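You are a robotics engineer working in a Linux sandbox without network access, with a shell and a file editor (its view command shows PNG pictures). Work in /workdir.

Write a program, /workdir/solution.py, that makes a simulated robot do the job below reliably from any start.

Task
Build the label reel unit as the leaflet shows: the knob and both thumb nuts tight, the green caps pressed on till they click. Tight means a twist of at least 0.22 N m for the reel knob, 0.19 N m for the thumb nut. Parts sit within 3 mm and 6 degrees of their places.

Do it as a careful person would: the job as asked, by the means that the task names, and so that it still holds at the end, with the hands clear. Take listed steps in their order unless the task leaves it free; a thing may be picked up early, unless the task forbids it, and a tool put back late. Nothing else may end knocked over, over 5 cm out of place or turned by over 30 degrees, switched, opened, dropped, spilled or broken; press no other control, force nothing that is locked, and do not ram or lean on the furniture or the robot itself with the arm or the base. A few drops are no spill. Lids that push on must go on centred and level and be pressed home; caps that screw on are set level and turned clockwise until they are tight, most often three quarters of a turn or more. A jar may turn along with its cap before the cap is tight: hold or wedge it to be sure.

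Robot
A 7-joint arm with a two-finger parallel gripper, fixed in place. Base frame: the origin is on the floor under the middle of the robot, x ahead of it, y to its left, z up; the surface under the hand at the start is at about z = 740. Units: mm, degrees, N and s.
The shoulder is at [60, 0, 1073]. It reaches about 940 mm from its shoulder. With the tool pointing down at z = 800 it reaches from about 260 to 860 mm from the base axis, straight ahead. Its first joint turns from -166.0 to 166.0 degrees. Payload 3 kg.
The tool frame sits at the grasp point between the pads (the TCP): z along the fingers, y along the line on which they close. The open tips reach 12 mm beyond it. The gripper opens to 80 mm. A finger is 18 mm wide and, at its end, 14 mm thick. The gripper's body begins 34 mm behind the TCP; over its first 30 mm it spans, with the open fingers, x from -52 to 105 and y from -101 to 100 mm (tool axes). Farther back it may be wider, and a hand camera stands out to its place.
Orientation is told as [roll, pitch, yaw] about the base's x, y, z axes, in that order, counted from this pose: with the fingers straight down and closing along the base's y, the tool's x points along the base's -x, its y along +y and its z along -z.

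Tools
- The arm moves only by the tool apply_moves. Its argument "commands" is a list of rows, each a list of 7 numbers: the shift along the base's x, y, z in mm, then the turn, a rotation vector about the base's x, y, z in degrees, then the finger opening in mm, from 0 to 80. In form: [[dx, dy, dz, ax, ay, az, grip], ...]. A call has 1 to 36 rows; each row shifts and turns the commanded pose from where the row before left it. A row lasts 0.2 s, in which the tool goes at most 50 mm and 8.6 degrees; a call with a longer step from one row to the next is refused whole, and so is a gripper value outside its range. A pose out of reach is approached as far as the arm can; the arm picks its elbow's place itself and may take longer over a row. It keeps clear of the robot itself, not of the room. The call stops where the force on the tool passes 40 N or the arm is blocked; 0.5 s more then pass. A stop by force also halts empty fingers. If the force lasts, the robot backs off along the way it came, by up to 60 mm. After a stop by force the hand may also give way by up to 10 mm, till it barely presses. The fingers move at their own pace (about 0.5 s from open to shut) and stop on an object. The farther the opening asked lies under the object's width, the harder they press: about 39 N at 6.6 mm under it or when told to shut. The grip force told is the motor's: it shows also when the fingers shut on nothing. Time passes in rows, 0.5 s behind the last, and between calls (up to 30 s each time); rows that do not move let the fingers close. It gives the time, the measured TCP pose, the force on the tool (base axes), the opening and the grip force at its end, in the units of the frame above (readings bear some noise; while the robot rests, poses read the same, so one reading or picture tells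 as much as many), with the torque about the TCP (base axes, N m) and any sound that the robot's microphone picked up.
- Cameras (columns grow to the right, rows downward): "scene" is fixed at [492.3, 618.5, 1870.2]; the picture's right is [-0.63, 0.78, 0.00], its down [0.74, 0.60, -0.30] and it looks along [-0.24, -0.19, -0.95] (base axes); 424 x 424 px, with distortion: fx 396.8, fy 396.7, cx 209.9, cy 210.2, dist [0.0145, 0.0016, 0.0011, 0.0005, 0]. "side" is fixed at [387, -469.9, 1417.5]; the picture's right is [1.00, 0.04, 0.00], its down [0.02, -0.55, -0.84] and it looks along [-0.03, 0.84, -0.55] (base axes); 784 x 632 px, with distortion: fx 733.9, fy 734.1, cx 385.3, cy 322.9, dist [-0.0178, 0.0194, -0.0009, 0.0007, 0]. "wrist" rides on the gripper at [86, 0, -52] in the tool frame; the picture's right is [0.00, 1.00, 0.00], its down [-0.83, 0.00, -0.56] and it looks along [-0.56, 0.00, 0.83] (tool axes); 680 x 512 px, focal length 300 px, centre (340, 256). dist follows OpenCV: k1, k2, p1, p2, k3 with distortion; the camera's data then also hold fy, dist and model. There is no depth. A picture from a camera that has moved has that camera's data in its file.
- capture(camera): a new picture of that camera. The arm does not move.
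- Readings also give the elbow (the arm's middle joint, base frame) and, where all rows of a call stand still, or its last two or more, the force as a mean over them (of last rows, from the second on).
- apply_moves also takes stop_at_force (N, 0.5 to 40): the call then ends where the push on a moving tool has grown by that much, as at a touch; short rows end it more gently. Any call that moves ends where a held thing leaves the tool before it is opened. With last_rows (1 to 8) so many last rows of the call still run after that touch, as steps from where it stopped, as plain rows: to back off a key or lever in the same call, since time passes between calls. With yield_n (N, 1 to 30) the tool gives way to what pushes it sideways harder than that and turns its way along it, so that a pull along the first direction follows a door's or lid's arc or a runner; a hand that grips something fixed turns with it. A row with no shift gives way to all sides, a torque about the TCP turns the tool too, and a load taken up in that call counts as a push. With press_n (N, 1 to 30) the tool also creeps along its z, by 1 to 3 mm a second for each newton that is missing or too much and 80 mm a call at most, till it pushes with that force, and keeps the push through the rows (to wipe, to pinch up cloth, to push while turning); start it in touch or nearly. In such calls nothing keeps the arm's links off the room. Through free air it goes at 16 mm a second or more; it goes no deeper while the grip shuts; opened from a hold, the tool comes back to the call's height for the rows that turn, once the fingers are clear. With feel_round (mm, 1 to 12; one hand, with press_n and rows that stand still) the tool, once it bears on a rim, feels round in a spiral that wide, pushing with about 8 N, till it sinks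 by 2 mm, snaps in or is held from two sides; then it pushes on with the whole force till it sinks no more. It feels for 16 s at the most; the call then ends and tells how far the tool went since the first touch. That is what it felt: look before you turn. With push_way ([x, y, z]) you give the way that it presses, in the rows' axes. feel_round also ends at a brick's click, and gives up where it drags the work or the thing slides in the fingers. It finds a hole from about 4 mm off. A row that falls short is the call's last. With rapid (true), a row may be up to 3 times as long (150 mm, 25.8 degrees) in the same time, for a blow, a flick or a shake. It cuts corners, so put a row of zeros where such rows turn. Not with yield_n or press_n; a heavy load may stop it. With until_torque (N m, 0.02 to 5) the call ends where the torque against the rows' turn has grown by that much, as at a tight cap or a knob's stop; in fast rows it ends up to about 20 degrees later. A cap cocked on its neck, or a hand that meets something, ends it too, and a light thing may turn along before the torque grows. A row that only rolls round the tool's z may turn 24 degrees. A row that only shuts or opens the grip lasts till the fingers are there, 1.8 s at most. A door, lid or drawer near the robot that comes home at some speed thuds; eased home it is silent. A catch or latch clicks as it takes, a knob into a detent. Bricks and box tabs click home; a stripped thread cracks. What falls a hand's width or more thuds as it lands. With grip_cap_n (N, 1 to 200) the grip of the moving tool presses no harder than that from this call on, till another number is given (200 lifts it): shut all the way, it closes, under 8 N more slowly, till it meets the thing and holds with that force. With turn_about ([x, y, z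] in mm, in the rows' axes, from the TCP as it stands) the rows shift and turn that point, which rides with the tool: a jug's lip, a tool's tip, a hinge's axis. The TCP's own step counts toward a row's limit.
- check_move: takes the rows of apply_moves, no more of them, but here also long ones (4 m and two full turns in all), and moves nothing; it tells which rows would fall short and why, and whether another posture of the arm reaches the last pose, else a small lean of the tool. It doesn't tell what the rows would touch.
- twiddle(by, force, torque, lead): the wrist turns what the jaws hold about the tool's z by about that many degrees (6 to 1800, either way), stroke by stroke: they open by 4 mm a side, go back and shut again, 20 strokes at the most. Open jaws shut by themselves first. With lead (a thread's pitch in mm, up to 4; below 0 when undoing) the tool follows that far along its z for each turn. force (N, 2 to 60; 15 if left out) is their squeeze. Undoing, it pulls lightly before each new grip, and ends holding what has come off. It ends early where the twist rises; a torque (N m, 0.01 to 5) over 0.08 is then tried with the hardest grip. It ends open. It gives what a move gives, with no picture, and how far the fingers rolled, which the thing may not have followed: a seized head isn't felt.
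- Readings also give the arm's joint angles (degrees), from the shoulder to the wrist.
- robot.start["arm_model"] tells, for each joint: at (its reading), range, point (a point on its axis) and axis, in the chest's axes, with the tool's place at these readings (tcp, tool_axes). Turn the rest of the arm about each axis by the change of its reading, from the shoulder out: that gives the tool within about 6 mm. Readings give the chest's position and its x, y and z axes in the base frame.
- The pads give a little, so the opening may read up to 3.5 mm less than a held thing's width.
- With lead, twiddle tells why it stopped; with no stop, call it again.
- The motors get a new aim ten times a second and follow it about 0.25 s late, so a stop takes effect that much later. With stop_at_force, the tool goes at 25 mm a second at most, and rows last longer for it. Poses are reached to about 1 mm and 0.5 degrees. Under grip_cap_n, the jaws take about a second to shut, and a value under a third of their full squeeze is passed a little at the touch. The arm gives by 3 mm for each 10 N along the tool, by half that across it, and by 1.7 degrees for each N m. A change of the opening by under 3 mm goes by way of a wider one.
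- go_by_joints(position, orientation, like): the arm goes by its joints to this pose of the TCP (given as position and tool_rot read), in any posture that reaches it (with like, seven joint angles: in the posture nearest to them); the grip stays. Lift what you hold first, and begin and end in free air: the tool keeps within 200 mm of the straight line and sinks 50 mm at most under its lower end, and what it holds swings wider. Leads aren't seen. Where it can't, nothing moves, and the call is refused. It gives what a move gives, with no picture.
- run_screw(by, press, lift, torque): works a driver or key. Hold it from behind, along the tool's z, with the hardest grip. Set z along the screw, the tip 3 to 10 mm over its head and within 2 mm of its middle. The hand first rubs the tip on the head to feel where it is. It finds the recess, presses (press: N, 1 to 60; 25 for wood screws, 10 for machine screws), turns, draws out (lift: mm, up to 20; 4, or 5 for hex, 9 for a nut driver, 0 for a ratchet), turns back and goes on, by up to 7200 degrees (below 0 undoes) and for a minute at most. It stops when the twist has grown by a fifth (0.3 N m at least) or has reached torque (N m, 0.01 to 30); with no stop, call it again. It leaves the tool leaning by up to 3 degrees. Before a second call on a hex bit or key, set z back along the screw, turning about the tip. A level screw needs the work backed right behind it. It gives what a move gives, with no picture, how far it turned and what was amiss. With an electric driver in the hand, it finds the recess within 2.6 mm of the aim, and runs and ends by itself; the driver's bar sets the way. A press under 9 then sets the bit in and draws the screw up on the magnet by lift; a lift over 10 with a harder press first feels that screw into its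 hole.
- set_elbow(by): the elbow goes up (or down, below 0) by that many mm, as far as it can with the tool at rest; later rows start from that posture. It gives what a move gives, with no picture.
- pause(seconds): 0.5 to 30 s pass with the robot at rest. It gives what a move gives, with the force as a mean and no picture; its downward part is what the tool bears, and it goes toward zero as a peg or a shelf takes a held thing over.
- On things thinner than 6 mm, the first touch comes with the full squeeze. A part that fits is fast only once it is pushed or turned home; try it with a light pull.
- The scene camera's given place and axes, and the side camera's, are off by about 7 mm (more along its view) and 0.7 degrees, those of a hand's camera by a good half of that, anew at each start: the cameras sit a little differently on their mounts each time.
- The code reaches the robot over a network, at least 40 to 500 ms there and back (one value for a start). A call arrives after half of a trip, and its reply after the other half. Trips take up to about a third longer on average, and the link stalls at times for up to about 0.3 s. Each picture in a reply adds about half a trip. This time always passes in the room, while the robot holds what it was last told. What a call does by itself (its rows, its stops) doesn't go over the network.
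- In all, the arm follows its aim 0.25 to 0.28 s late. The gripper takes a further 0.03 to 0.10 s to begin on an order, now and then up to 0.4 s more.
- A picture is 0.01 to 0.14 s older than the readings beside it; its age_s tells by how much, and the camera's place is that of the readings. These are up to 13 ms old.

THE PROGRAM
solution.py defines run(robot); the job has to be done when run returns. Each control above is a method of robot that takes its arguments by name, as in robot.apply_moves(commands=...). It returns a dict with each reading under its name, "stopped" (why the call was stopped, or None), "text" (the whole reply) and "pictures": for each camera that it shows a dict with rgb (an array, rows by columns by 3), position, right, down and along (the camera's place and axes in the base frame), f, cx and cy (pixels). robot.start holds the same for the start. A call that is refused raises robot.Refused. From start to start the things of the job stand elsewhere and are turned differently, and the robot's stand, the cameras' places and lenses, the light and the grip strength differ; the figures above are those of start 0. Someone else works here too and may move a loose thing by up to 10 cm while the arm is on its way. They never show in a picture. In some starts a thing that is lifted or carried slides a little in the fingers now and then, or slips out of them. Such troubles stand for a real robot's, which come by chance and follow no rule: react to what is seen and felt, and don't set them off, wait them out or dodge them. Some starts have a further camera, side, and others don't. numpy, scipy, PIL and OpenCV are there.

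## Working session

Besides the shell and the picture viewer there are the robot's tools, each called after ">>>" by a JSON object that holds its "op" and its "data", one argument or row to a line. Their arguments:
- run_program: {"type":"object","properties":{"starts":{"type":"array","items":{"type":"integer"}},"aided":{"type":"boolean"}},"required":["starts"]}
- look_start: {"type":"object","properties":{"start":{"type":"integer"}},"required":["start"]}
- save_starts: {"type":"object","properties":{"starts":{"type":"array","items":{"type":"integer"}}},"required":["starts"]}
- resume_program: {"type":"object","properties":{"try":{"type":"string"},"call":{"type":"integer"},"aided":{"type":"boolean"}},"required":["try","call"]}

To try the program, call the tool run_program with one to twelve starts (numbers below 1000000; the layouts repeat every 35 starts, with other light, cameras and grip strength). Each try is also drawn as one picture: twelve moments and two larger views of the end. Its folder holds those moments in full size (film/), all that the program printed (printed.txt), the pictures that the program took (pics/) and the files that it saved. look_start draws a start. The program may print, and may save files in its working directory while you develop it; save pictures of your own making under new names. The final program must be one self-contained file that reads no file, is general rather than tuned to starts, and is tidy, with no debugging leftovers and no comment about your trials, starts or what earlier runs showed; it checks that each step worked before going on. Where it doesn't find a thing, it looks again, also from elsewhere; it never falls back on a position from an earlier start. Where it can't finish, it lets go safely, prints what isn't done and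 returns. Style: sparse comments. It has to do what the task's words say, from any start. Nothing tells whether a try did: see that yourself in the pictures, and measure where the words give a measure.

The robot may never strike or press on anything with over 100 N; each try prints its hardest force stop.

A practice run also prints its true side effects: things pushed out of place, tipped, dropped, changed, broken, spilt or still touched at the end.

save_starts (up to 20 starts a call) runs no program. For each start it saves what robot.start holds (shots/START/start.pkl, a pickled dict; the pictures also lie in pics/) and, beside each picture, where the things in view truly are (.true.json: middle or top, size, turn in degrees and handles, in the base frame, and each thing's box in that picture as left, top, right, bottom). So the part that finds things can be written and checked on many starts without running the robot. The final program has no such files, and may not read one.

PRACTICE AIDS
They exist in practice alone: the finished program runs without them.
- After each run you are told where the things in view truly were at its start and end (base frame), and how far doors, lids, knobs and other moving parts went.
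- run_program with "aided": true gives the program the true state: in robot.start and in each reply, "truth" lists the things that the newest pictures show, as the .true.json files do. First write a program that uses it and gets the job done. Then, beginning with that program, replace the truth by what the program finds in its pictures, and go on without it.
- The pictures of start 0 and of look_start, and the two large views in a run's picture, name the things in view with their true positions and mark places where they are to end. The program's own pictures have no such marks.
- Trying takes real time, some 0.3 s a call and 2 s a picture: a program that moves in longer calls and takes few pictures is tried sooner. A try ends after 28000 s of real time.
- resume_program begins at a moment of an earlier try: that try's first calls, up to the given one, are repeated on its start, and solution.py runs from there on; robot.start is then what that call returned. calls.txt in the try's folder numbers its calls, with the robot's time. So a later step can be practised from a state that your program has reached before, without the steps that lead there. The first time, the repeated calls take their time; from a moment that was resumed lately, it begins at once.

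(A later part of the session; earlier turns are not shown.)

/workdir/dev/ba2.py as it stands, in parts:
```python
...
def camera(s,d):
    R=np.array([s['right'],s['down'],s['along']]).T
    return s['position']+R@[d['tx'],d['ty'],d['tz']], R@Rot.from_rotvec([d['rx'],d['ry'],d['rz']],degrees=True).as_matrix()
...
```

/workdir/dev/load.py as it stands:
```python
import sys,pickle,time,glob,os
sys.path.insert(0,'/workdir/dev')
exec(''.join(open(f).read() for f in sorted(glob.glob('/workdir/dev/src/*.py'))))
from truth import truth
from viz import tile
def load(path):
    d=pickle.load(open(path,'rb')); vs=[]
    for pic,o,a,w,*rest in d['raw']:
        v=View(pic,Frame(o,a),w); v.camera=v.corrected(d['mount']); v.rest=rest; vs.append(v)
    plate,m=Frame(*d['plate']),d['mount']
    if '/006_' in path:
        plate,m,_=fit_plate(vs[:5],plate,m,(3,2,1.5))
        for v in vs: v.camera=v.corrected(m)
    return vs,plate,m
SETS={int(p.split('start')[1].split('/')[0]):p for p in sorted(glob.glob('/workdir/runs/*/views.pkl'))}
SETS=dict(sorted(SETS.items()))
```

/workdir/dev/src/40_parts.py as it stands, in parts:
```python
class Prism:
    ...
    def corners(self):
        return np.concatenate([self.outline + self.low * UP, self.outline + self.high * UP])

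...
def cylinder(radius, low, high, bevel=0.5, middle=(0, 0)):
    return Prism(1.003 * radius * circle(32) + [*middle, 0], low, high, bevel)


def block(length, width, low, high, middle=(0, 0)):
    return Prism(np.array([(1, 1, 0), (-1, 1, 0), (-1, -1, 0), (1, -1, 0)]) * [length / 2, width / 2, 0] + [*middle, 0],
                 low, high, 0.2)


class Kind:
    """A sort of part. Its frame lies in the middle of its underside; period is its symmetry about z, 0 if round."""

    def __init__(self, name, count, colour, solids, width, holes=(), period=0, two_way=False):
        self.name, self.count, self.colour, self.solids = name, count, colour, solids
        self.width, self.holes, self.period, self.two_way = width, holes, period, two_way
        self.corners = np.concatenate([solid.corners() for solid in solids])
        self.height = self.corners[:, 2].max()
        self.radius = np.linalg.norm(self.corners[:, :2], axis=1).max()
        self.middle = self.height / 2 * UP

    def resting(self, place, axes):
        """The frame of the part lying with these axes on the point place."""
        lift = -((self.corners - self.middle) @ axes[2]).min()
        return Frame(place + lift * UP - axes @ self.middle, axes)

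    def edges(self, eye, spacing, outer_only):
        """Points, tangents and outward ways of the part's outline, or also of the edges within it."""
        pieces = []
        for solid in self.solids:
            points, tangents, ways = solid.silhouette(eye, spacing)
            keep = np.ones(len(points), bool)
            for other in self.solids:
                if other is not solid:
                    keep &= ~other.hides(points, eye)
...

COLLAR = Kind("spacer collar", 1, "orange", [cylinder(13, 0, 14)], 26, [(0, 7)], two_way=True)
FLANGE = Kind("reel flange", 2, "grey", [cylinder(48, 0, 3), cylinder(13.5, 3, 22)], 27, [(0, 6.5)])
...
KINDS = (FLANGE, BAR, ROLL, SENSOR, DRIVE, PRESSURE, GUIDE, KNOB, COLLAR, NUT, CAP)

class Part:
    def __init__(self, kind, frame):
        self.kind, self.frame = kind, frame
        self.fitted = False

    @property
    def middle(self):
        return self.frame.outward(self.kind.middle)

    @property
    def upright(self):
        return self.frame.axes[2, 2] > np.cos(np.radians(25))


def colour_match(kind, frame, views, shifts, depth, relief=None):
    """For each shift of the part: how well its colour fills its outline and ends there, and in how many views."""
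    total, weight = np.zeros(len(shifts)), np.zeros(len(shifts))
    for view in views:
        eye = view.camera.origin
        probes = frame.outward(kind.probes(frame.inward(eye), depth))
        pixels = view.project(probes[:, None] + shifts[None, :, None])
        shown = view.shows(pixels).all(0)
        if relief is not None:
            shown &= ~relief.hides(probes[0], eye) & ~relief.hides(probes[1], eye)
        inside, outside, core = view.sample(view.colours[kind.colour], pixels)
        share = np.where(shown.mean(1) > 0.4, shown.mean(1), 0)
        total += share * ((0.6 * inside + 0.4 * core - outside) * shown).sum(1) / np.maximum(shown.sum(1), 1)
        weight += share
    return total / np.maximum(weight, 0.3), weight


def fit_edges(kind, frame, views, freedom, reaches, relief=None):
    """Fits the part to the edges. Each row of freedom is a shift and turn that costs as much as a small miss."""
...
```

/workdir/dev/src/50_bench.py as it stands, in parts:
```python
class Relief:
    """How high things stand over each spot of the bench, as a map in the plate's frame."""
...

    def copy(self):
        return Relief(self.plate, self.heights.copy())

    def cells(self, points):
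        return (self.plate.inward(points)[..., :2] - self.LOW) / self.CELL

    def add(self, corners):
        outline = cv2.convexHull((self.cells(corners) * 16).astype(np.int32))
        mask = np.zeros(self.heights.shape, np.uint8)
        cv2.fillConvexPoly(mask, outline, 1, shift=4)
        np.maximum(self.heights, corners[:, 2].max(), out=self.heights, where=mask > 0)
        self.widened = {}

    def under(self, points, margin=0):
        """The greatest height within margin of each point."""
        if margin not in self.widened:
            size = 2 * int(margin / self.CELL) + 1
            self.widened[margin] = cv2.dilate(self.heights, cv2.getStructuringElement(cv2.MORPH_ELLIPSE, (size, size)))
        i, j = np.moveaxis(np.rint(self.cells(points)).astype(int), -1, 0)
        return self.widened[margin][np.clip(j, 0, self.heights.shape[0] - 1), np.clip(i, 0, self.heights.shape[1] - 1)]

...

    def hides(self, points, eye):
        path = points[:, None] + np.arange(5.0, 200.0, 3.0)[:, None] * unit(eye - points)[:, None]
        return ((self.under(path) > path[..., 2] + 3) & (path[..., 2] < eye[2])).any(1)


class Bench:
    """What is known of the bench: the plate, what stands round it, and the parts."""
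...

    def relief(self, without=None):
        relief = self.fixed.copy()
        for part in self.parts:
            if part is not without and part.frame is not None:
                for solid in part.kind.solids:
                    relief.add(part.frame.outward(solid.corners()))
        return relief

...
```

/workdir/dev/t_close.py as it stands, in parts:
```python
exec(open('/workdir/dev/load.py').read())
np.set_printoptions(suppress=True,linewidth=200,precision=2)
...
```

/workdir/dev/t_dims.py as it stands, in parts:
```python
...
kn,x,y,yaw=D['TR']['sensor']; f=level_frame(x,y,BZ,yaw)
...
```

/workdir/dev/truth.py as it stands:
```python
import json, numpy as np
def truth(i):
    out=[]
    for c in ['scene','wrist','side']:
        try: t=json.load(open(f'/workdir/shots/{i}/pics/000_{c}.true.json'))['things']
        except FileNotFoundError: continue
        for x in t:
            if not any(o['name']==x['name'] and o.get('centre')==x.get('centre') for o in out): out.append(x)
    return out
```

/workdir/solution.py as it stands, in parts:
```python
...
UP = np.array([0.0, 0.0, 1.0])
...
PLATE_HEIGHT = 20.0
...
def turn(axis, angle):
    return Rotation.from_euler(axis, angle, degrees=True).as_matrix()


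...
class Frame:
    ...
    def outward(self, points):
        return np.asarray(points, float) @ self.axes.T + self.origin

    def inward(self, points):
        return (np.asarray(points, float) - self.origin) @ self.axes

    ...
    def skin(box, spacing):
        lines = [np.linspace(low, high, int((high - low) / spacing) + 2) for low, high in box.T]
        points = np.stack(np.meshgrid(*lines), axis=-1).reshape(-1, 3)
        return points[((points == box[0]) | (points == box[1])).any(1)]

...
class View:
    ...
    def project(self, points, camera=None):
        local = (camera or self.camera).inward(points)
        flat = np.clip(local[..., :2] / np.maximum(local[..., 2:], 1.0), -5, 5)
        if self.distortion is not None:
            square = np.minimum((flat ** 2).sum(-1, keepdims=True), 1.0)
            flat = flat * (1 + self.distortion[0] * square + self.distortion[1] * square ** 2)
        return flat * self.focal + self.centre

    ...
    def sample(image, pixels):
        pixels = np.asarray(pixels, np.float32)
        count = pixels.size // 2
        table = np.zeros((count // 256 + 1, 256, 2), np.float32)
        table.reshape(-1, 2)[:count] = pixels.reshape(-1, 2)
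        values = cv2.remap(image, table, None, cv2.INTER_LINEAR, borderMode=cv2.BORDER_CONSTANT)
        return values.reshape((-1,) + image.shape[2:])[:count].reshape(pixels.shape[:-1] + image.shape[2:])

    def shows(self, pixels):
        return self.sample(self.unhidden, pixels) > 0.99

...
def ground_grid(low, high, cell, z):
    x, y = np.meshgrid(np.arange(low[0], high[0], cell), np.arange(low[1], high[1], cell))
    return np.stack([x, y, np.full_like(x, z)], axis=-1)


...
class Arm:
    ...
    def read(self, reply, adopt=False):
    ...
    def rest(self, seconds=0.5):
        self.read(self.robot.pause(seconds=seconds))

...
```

View /workdir/dev/t_knob.png

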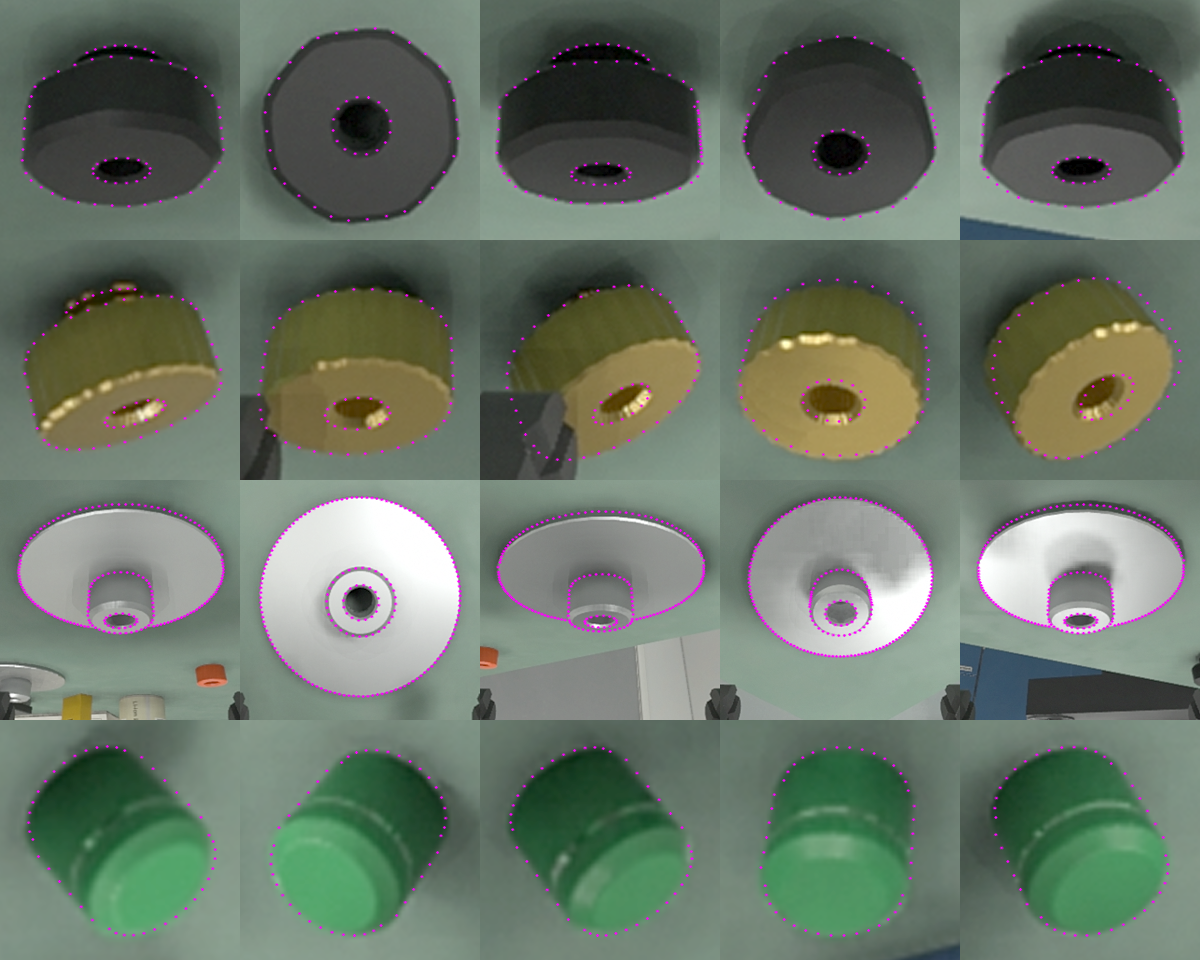

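```bash
cd /workdir/dev
cat > build.py <<'E'
import sys,glob
final='final' in sys.argv
src=[open(f).read().rstrip('\n')+'\n' for f in sorted(glob.glob('/workdir/dev/src/*.py'))]
if final: src=[''.join(l for l in s.splitlines(True) if not l.rstrip().endswith('#dev')) for s in src]; extra=[]
else: extra=[open('/workdir/dev/'+f).read() for f in ['devlog.py']+sys.argv[1:]]
open('/workdir/solution.py','w').write('\n\n'.join(src+extra))
E
cat > devlog.py <<'E'
import pickle,time,traceback
_LOG=[None]; _ARM=[None]; _CALLS=[0]
def _f(x):
    if isinstance(x,(np.ndarray,list,tuple)) and len(x) and not isinstance(x[0],str): return '['+' '.join(f'{v:.1f}' for v in np.ravel(x))+']'
    if isinstance(x,(float,np.floating)): return f'{x:.2f}'
    return str(x)
def log(*a):
    if _LOG[0] is None: _LOG[0]=open('log.txt','w')
    print(f'{_CALLS[0]}|{_ARM[0].reply["t"]:.0f}' if _ARM[0] else '',*map(_f,a),file=_LOG[0],flush=True)
def state(job,tag):
    r=job.arm.reply
    known=('stopped','text','t','position','tool_rot','force','moment','width','finger_force','joint angles','elbow','chest position','chest axes','pictures','mean force','truth',"joints allow a turn about the tool's z of",'stops so far')
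    log(tag,'tcp',job.bench.plate.inward(job.arm.hand.origin),'F',job.arm.force,'Mz',r['moment'][2],'w',r['width'],r['finger_force'],(r['stopped'] or '')[:70],*[f'{k}:{r[k]}'[:200] for k in r if k not in known and not k.startswith('stopped in')])
class Counted:
    def __init__(s,robot): s._r=robot; s.start=robot.start; s.Refused=robot.Refused
    def __getattr__(s,n):
        f=getattr(s._r,n)
        def g(**k):
            _CALLS[0]+=1; return f(**k)
        return g
_VIEWS=[]
def keep(view):
    _VIEWS.append((_CALLS[0],view.hand.origin,view.hand.axes,view.opening))
    pickle.dump(_VIEWS,open('hands.pkl','wb'))
def snapshot(job):
    b=job.bench
    pickle.dump(dict(plate=(b.plate.origin,b.plate.axes),mount=job.arm.mount,colour=b.colour,heights=b.fixed.heights.astype(np.float16),top=b.top,bare=b.bare.astype(np.float16),
      parts=[(p.kind.name,p.frame.origin,p.frame.axes,p.fitted) for p in b.parts]),open(f'state{_CALLS[0]}.pkl','wb'))
E
python3 - <<'E'
import re
s=open('/workdir/dev/src/40_parts.py').read()
a=s.index('class Kind:'); b=s.index('    def resting(')
s=s[:a]+'''class Kind:
    """A sort of part. Its frame lies in the middle of its underside; hold is the height at which it is gripped."""

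    def __init__(self, name, count, colour, solids, hold, holes=(), two_way=False):
        self.name, self.count, self.colour, self.solids = name, count, colour, solids
        self.hold, self.holes, self.two_way = hold, holes, two_way
        self.corners = np.concatenate([solid.corners() for solid in solids])
        self.height = self.corners[:, 2].max()
        self.radius = np.linalg.norm(self.corners[:, :2], axis=1).max()
        self.middle = self.height / 2 * UP
        self.round = len(solids[0].outline) > 4
        self.skin = np.concatenate([solid.skin() for solid in solids])

    def width(self, across):
        return np.ptp(self.solids[-1].corners() @ across)

'''+s[b:]
a=s.index('COLLAR = Kind'); b=s.index('KINDS = ')
s=s[:a]+'''COLLAR = Kind("spacer collar", 1, "orange", [cylinder(13, 0, 14)], 15.0, [(0, 7.2)], two_way=True)
FLANGE = Kind("reel flange", 2, "grey", [cylinder(48, 0, 4, 0.8), cylinder(15, 4, 22, 1.3)], 19.5, [(0, 7.3)])
ROLL = Kind("label roll", 1, "cream", [cylinder(29.6, 0, 60)], 58.0, [(0, 16.7)], two_way=True)
KNOB = Kind("reel knob", 1, "black", [cylinder(10, 0, 7.5), cylinder(17.9, 7.5, 21, 1.2)], 18.0, [(0, 4.6)])
SENSOR = Kind("label sensor", 1, "yellow", [block(40, 18, 0, 46)], 42.0)
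DRIVE = Kind("drive roller", 1, "blue", [cylinder(12.9, 0, 64, 0.3)], 58.0, [(0, 5.0)], two_way=True)
PRESSURE = Kind("pressure roller", 1, "red", [cylinder(10.9, 0, 64, 0.3)], 58.0, [(0, 5.0)], two_way=True)
GUIDE = Kind("guide roller", 2, "grey", [cylinder(9, 0, 64, 0.3)], 58.0, [(0, 5.2)], two_way=True)
CAP = Kind("shaft cap", 2, "green", [cylinder(8, 0, 16.3, 1.4)], 15.5)
BAR = Kind("bearing bar", 1, "grey", [block(124, 22, 0, 14)], 15.0,
           [(-48.5, 4.5), (-12.75, 5.5), (12.75, 5.5), (48.5, 4.5)], two_way=True)
NUT = Kind("thumb nut", 2, "yellow", [cylinder(7, 0, 4.7), cylinder(13.2, 4.7, 17, 0.8)], 15.5, [(0, 4.2)])
'''+s[b:]
s=s.replace('''    def hides(self, points, eye):
        """Whether the prism''','''    def skin(self):
        steps = np.linspace(0, 1, int(np.linalg.norm(self.sides, axis=1).max() / 10) + 1, endpoint=False)
        rim = (self.outline + steps[:, None, None] * self.sides).reshape(-1, 3)
        return np.concatenate([rim + self.low * UP, rim + self.high * UP, 0.5 * rim + self.low * UP])

    def hides(self, points, eye):
        """Whether the prism''')
a=s.index('class Part:'); b=s.index('def colour_match')
s=s[:a]+'''class Part:
    def __init__(self, kind, frame):
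        self.kind, self.frame = kind, frame
        self.fitted = self.missing = False

    @property
    def middle(self):
        return self.frame.outward(self.kind.middle)

    @property
    def upright(self):
        return self.frame.axes[2, 2] > np.cos(np.radians(25))


'''+s[b:]
open('/workdir/dev/src/40_parts.py','w').write(s)

s=open('/workdir/dev/src/50_bench.py').read()
a=s.index('    def relief(self, without=None):')
s=s[:a]+'''    def relief(self, without=None, bare=False):
        """The bench with the parts on it, or with nothing but the parts."""
        relief = Relief(self.plate, np.full_like(self.fixed.heights, self.z) if bare else self.fixed.heights.copy())
        for part in self.parts:
            if part is not without:
                for solid in part.kind.solids:
                    relief.add(part.frame.outward(solid.corners()))
        return relief

    def floor(self, spots):
        """The height of the bench, tray or plate at these spots."""
        heights = self.fixed.under(spots)
        return np.where(heights < self.z + PLATE_HEIGHT - 1, np.minimum(heights, self.z + self.TRAY_FLOOR),
                        self.z + PLATE_HEIGHT)

    @staticmethod
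    def stances(kind, fallen):
        """The ways in which the part may rest."""
        def spun(axes, period):
            steps = int(np.ceil(np.radians(period) * max(kind.radius, kind.height / 2) / 6))
            return [turn("z", yaw) @ axes for yaw in np.arange(steps) * period / steps]

        if not fallen:
            return [np.eye(3)] if kind.round else spun(np.eye(3), 180)
        stances = [] if kind is FLANGE else spun(turn("x", 90), 180 if len(kind.solids) == 1 else 360)
        return stances + (spun(turn("y", 90), 180) if kind is SENSOR else [])

    def settle(self, kind, frame, views, relief):
        """Refines a rough place of a part: (how sure it is, frame)."""
        shifts = ground_grid((-4.5, -4.5), (5, 5), 1.5, 0.0).reshape(-1, 3)
        spins = not (kind.round and frame.axes[2, 2] > 0.9)
        middle, trials = frame.outward(kind.middle), []
        for angle in (-4, 0, 4) if spins else (0,):
            axes = turn("z", angle) @ frame.axes
            trial = Frame(middle - axes @ kind.middle, axes)
            scores, _ = colour_match(kind, trial, views, shifts, 1.5)
            trials.append((scores.max(), Frame(trial.origin + shifts[scores.argmax()], axes)))
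        frame = max(trials, key=lambda trial: trial[0])[1]
        freedom = np.diag([3.0, 3.0, 0.7, 0.0, 0.0, 8.0])[[True, True, len(views) > 1, False, False, spins]]
        frame, share = fit_edges(kind, frame, views, freedom, (3.0, 2.0, 1.5), relief)
        score, weight = colour_match(kind, frame, views, np.zeros((1, 3)), 2.0, relief)
        return (score[0] + share) / 2 * min(1.0, weight[0] / 0.6) * (score[0] > 0.3), frame

    def search(self, kind, views, fallen, near, without):
        """The likeliest place of a part of this kind that is not yet known: (how sure it is, frame)."""
        relief, others, stances = self.relief(without), self.relief(without, bare=True), self.stances(kind, fallen)
        spots = self.plate.outward(ground_grid(*self.AREA, 3.0, -PLATE_HEIGHT).reshape(-1, 3))
        if near is not None:
            spots = spots[np.linalg.norm((spots - near[0])[:, :2], axis=1) < near[1]]

        def free(places):
            i, j = np.rint(relief.cells(places)).astype(int).T
            room = (self.top[j, i] > 0) & (others.under(places, 5) < self.z + 1)
            return room & (self.fixed.under(places) < self.z + (PLATE_HEIGHT + 0.5 if near else self.TRAY_RIM + 1))

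        spots = spots[free(spots)]
        spots[:, 2] = self.floor(spots)
        if not stances:
            return 0.0, None
        lift = kind.resting(np.zeros(3), stances[0]).outward(kind.middle)
        votes, shown = [], []
        for view in views:
            pixels = view.project(spots + lift)
            shown.append(view.shows(pixels))
            votes.append(view.sample(cv2.blur(view.colours[kind.colour], (7, 7)), pixels) * shown[-1])
        likely = np.sum(votes, 0) > np.maximum(0.45 * np.sum(shown, 0), 0.3)
        spots, shown = spots[likely], np.array(shown)[:, likely]
        _, tiles = np.unique(spots[:, :2] // 48, axis=0, return_inverse=True)
        rough = []
        for tile in np.unique(tiles):
            here = tiles.ravel() == tile
            middle = spots[here].mean(0)
            chosen = [view for view, sees in zip(views, shown) if sees[here].mean() > 0.5]
            chosen = sorted(chosen, key=lambda view: np.linalg.norm(view.camera.origin - middle))[:4]
            best = (0.2, None, None)
            for axes in stances if chosen else ():
                frame = kind.resting(middle, axes)
                scores, weights = colour_match(kind, frame, chosen, spots[here] - middle, 2.5)
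                scores *= np.minimum(1.0, 0.7 + 0.15 * weights)
                if scores.max() > best[0]:
                    best = (scores.max(), Frame(frame.origin + spots[here][scores.argmax()] - middle, axes), chosen)
            if best[1] is not None:
                rough.append(best)
        rough.sort(key=lambda entry: -entry[0])
        found = [self.settle(kind, frame, chosen, relief) for _, frame, chosen in rough[:6]]
        found = [entry for entry in found if free(entry[1].outward([kind.middle]))[0]]
        return max(found, key=lambda entry: entry[0], default=(0.0, None))

    def find(self, kind, views, near=None, without=None):
        """The frame of a part of this kind, standing or fallen, if the views show one."""
        sure, frame = self.search(kind, views, False, near, without)
        first = sure  #dev
        if sure < 0.75:
            fallen = self.search(kind, views, True, near, without)
            sure, frame = fallen if fallen[0] > sure + 0.03 else (sure, frame)
        log("  find", kind.name, first, sure, *(() if frame is None else (frame.outward(kind.middle), "FALLEN" * int(frame.axes[2, 2] < 0.9))))  #dev
        return frame if sure > 0.55 else None

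    def follow(self, view):
        """Keeps up with the loose parts that have left their places in this view."""
        for part in self.parts:
            if part.fitted or np.linalg.norm(part.middle - view.camera.origin) > 480:
                continue
            score, weight = colour_match(part.kind, part.frame, [view], np.zeros((1, 3)), 2.0, self.relief(part))
            if weight[0] > 0.7 and score[0] < 0.4:
                log("  gone?", part.kind.name, part.middle, score[0], weight[0])  #dev
                frame = self.find(part.kind, [view], (part.middle, 130), part)
                part.frame, part.missing = frame or part.frame, frame is None
'''
s=s.replace('''    def copy(self):
        return Relief(self.plate, self.heights.copy())

''','')
s=s.replace('''        outline = cv2.convexHull((self.cells(corners) * 16).astype(np.int32))
        mask = np.zeros(self.heights.shape, np.uint8)
        cv2.fillConvexPoly(mask, outline, 1, shift=4)
        np.maximum(self.heights, corners[:, 2].max(), out=self.heights, where=mask > 0)
''','''        outline = cv2.convexHull((self.cells(corners) * 16).astype(np.int32))
        mask = cv2.fillConvexPoly(np.zeros(self.heights.shape, np.uint8), outline, 1, shift=4)
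        np.maximum(self.heights, corners[:, 2].max(), out=self.heights, where=mask > 0)
''')
open('/workdir/dev/src/50_bench.py','w').write(s)
E
cat > t_det.py <<'E'
exec(open('/workdir/dev/load.py').read())
np.set_printoptions(suppress=True,linewidth=200,precision=1)
last=[]
def log(*a): last[:]=a
def tr(i,kind): return [t for t in truth(i) if t['name'].endswith(kind.name)]
for i,p in SETS.items():
    if len(sys.argv)>1 and str(i) not in sys.argv[1:]: continue
    vs,plate,m=load(p); t0=time.time()
    b=Bench(plate,vs); out=[]; t1=time.time()
    for kind in KINDS:
        for n in range(kind.count):
            f=b.find(kind,vs); s=last[3]
            if f is None: out.append(kind.name[-4:]+f' NONE{s:.2f}'); continue
            part=Part(kind,f); b.parts.append(part)
            e=min((part.middle-t['centre']-[0,0,b.z-740] for t in tr(i,kind)),key=np.linalg.norm)
            out.append(f"{kind.name.split()[-1][:3]} {s:.2f}"+last[-1]+(f" ERR{e}" if np.linalg.norm(e)>2.5 else ''))
    t2=time.time()
    nxt=[round(float(b.search(k,vs,False,None,None)[0]),2) for k in KINDS]
    print(i,f'{t2-t1:.0f}s',' '.join(out),'| next',[n for n in nxt if n>.4])
E
(python3 t_det.py 2 4 7 9 14 > /tmp/a & python3 t_det.py 16 19 25 26 27 >/tmp/b; wait; cat /tmp/a /tmp/b)
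```

```text
2 33s fla 0.88 fla 0.86 bar 0.81 rol 0.86 sen 0.92 rol 0.87 rol 0.92 rol 0.87 rol 0.87 kno 0.89 col 0.93 nut 0.85 nut 0.85 cap 0.83 ERR[ 0.6 -0.8 -4.1] cap 0.81FALLEN | next [0.41]
4 58s fla 0.76 fla 0.72 bar 0.74 rol 0.67 sen 0.81 rol 0.85 rol 0.94 rol 0.85 rol 0.78 kno 0.78 col 0.80 nut 0.81 nut 0.80 cap 0.93 cap 0.91 | next [0.55]
7 31s fla 0.90 fla 0.89 bar 0.77 rol 0.90 sen 0.89 rol 0.74 rol 0.93 rol 0.83 rol 0.86 kno 0.95 col 0.92 nut 0.90 nut 0.89 cap 0.91 cap 0.84 | next [0.44]
9 29s fla 0.89 fla 0.86 bar 0.81 rol 0.90 sen 0.95 rol 0.83 rol 0.93 rol 0.90 rol 0.87 kno 0.94 col 0.90 nut 0.91 nut 0.87 cap 0.97 cap 0.93 | next [0.5, 0.49]
14 31s fla 0.87 fla 0.83 bar 0.75 rol 0.85 sen 0.89 rol 0.74 rol 0.93 rol 0.81 rol 0.78 kno 0.91 col 0.91 nut 0.89 nut 0.86 cap 0.94 cap 0.86 ERR[-0.1 -0.5 -3.9] | next [0.42]
16 32s fla 0.91 fla 0.79 bar 0.82 rol 0.92 sen 0.97 rol 0.94 rol 0.97 rol 0.91 rol 0.89 kno 0.96 col 0.92 nut 0.91 nut 0.78 cap 0.89 cap 0.85 | next []
19 67s fla 0.81 fla 0.77 bar 0.76 rol 0.74 sen 0.83 rol 0.84 rol 0.66 ERR[-2.2  1.2  0.6] rol 0.74 rol 0.71 ERR[-5.6  0.8  1.6] kno 0.85 col 0.90 nut 0.66 nut 0.64 cap 0.86 ERR[-2.3 -0.1  1.2] cap 0.72 | next [0.46]
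25 34s fla 0.94 fla 0.90 bar 0.81 rol 0.79 sen 0.89 rol 0.69 rol 0.97 rol 0.85 rol 0.83 kno 0.92 col 0.92 nut 0.89 nut 0.82 cap 0.97 cap 0.97 | next [0.45]
26 44s fla 0.88 fla 0.86 bar 0.80 rol 0.71 sen 0.94 rol 0.78 rol 0.97 rol 0.87 rol 0.81 kno 0.89 col 0.92 nut 0.83 nut 0.79 cap 0.94 cap 0.86 | next [0.46]
27 30s fla 0.87 fla 0.87 bar 0.81 rol 0.81 sen 0.86 rol 0.79 rol 0.94 rol 0.86 rol 0.84 kno 0.94 col 0.93 nut 0.84 nut 0.80 cap 0.89 ERR[ 1.5 -1.4 -1.5] cap 0.85 | next [0.41]
```

```bash
cd /workdir/dev; python3 - <<'E'
from truth import truth
import numpy as np
for i in range(35):
    T=truth(i); trays=[t for t in T if 'tray' in t['name']]
    for t in T:
        if 'tray' in t['name'] or t['name']=='leaflet' or 'foot_top_z' not in t: continue
        if t['foot_top_z'][0]>741:
            rel=[]
            for r in trays:
                a=np.radians(r['yaw']); d=np.subtract(t['centre'],r['centre'])[:2]; q=[d[0]*np.cos(a)+d[1]*np.sin(a),-d[0]*np.sin(a)+d[1]*np.cos(a)]
                if abs(q[0])<130 and abs(q[1])<50: rel.append((r['name'][:6],r['size'],np.round(q).tolist()))
            print(i,t['name'],t['foot_top_z'],t['tilt'],rel)
E
```

```text
2 guide roller [745.0, 809.0] 0 [('small ', [220.0, 70.0, 8.0], [84.0, 10.0])]
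4 guide roller [745.0, 809.0] 0 [('small ', [220.0, 70.0, 8.0], [2.0, 22.0])]
7 shaft cap [745.0, 761.0] 0 [('small ', [220.0, 70.0, 8.0], [-97.0, -23.0])]
9 guide roller [745.0, 809.0] 0 []
12 thumb nut [745.0, 762.0] 0 [('small ', [220.0, 70.0, 8.0], [90.0, -15.0])]
14 thumb nut [745.0, 762.0] 0 []
16 drive roller [745.0, 809.0] 0 []
19 thumb nut [745.0, 762.0] 0 [('small ', [220.0, 70.0, 8.0], [-56.0, 15.0])]
21 guide roller [745.0, 809.0] 0 []
22 shaft cap [745.0, 761.0] 0 []
23 guide roller [745.0, 809.0] 0 []
23 shaft cap [745.0, 761.0] 0 []
25 pressure roller [745.0, 809.0] 0 []
27 guide roller [745.0, 809.0] 0 [('small ', [220.0, 70.0, 8.0], [-12.0, -1.0])]
34 thumb nut [745.0, 762.0] 0 [('small ', [220.0, 70.0, 8.0], [-24.0, 12.0])]
```

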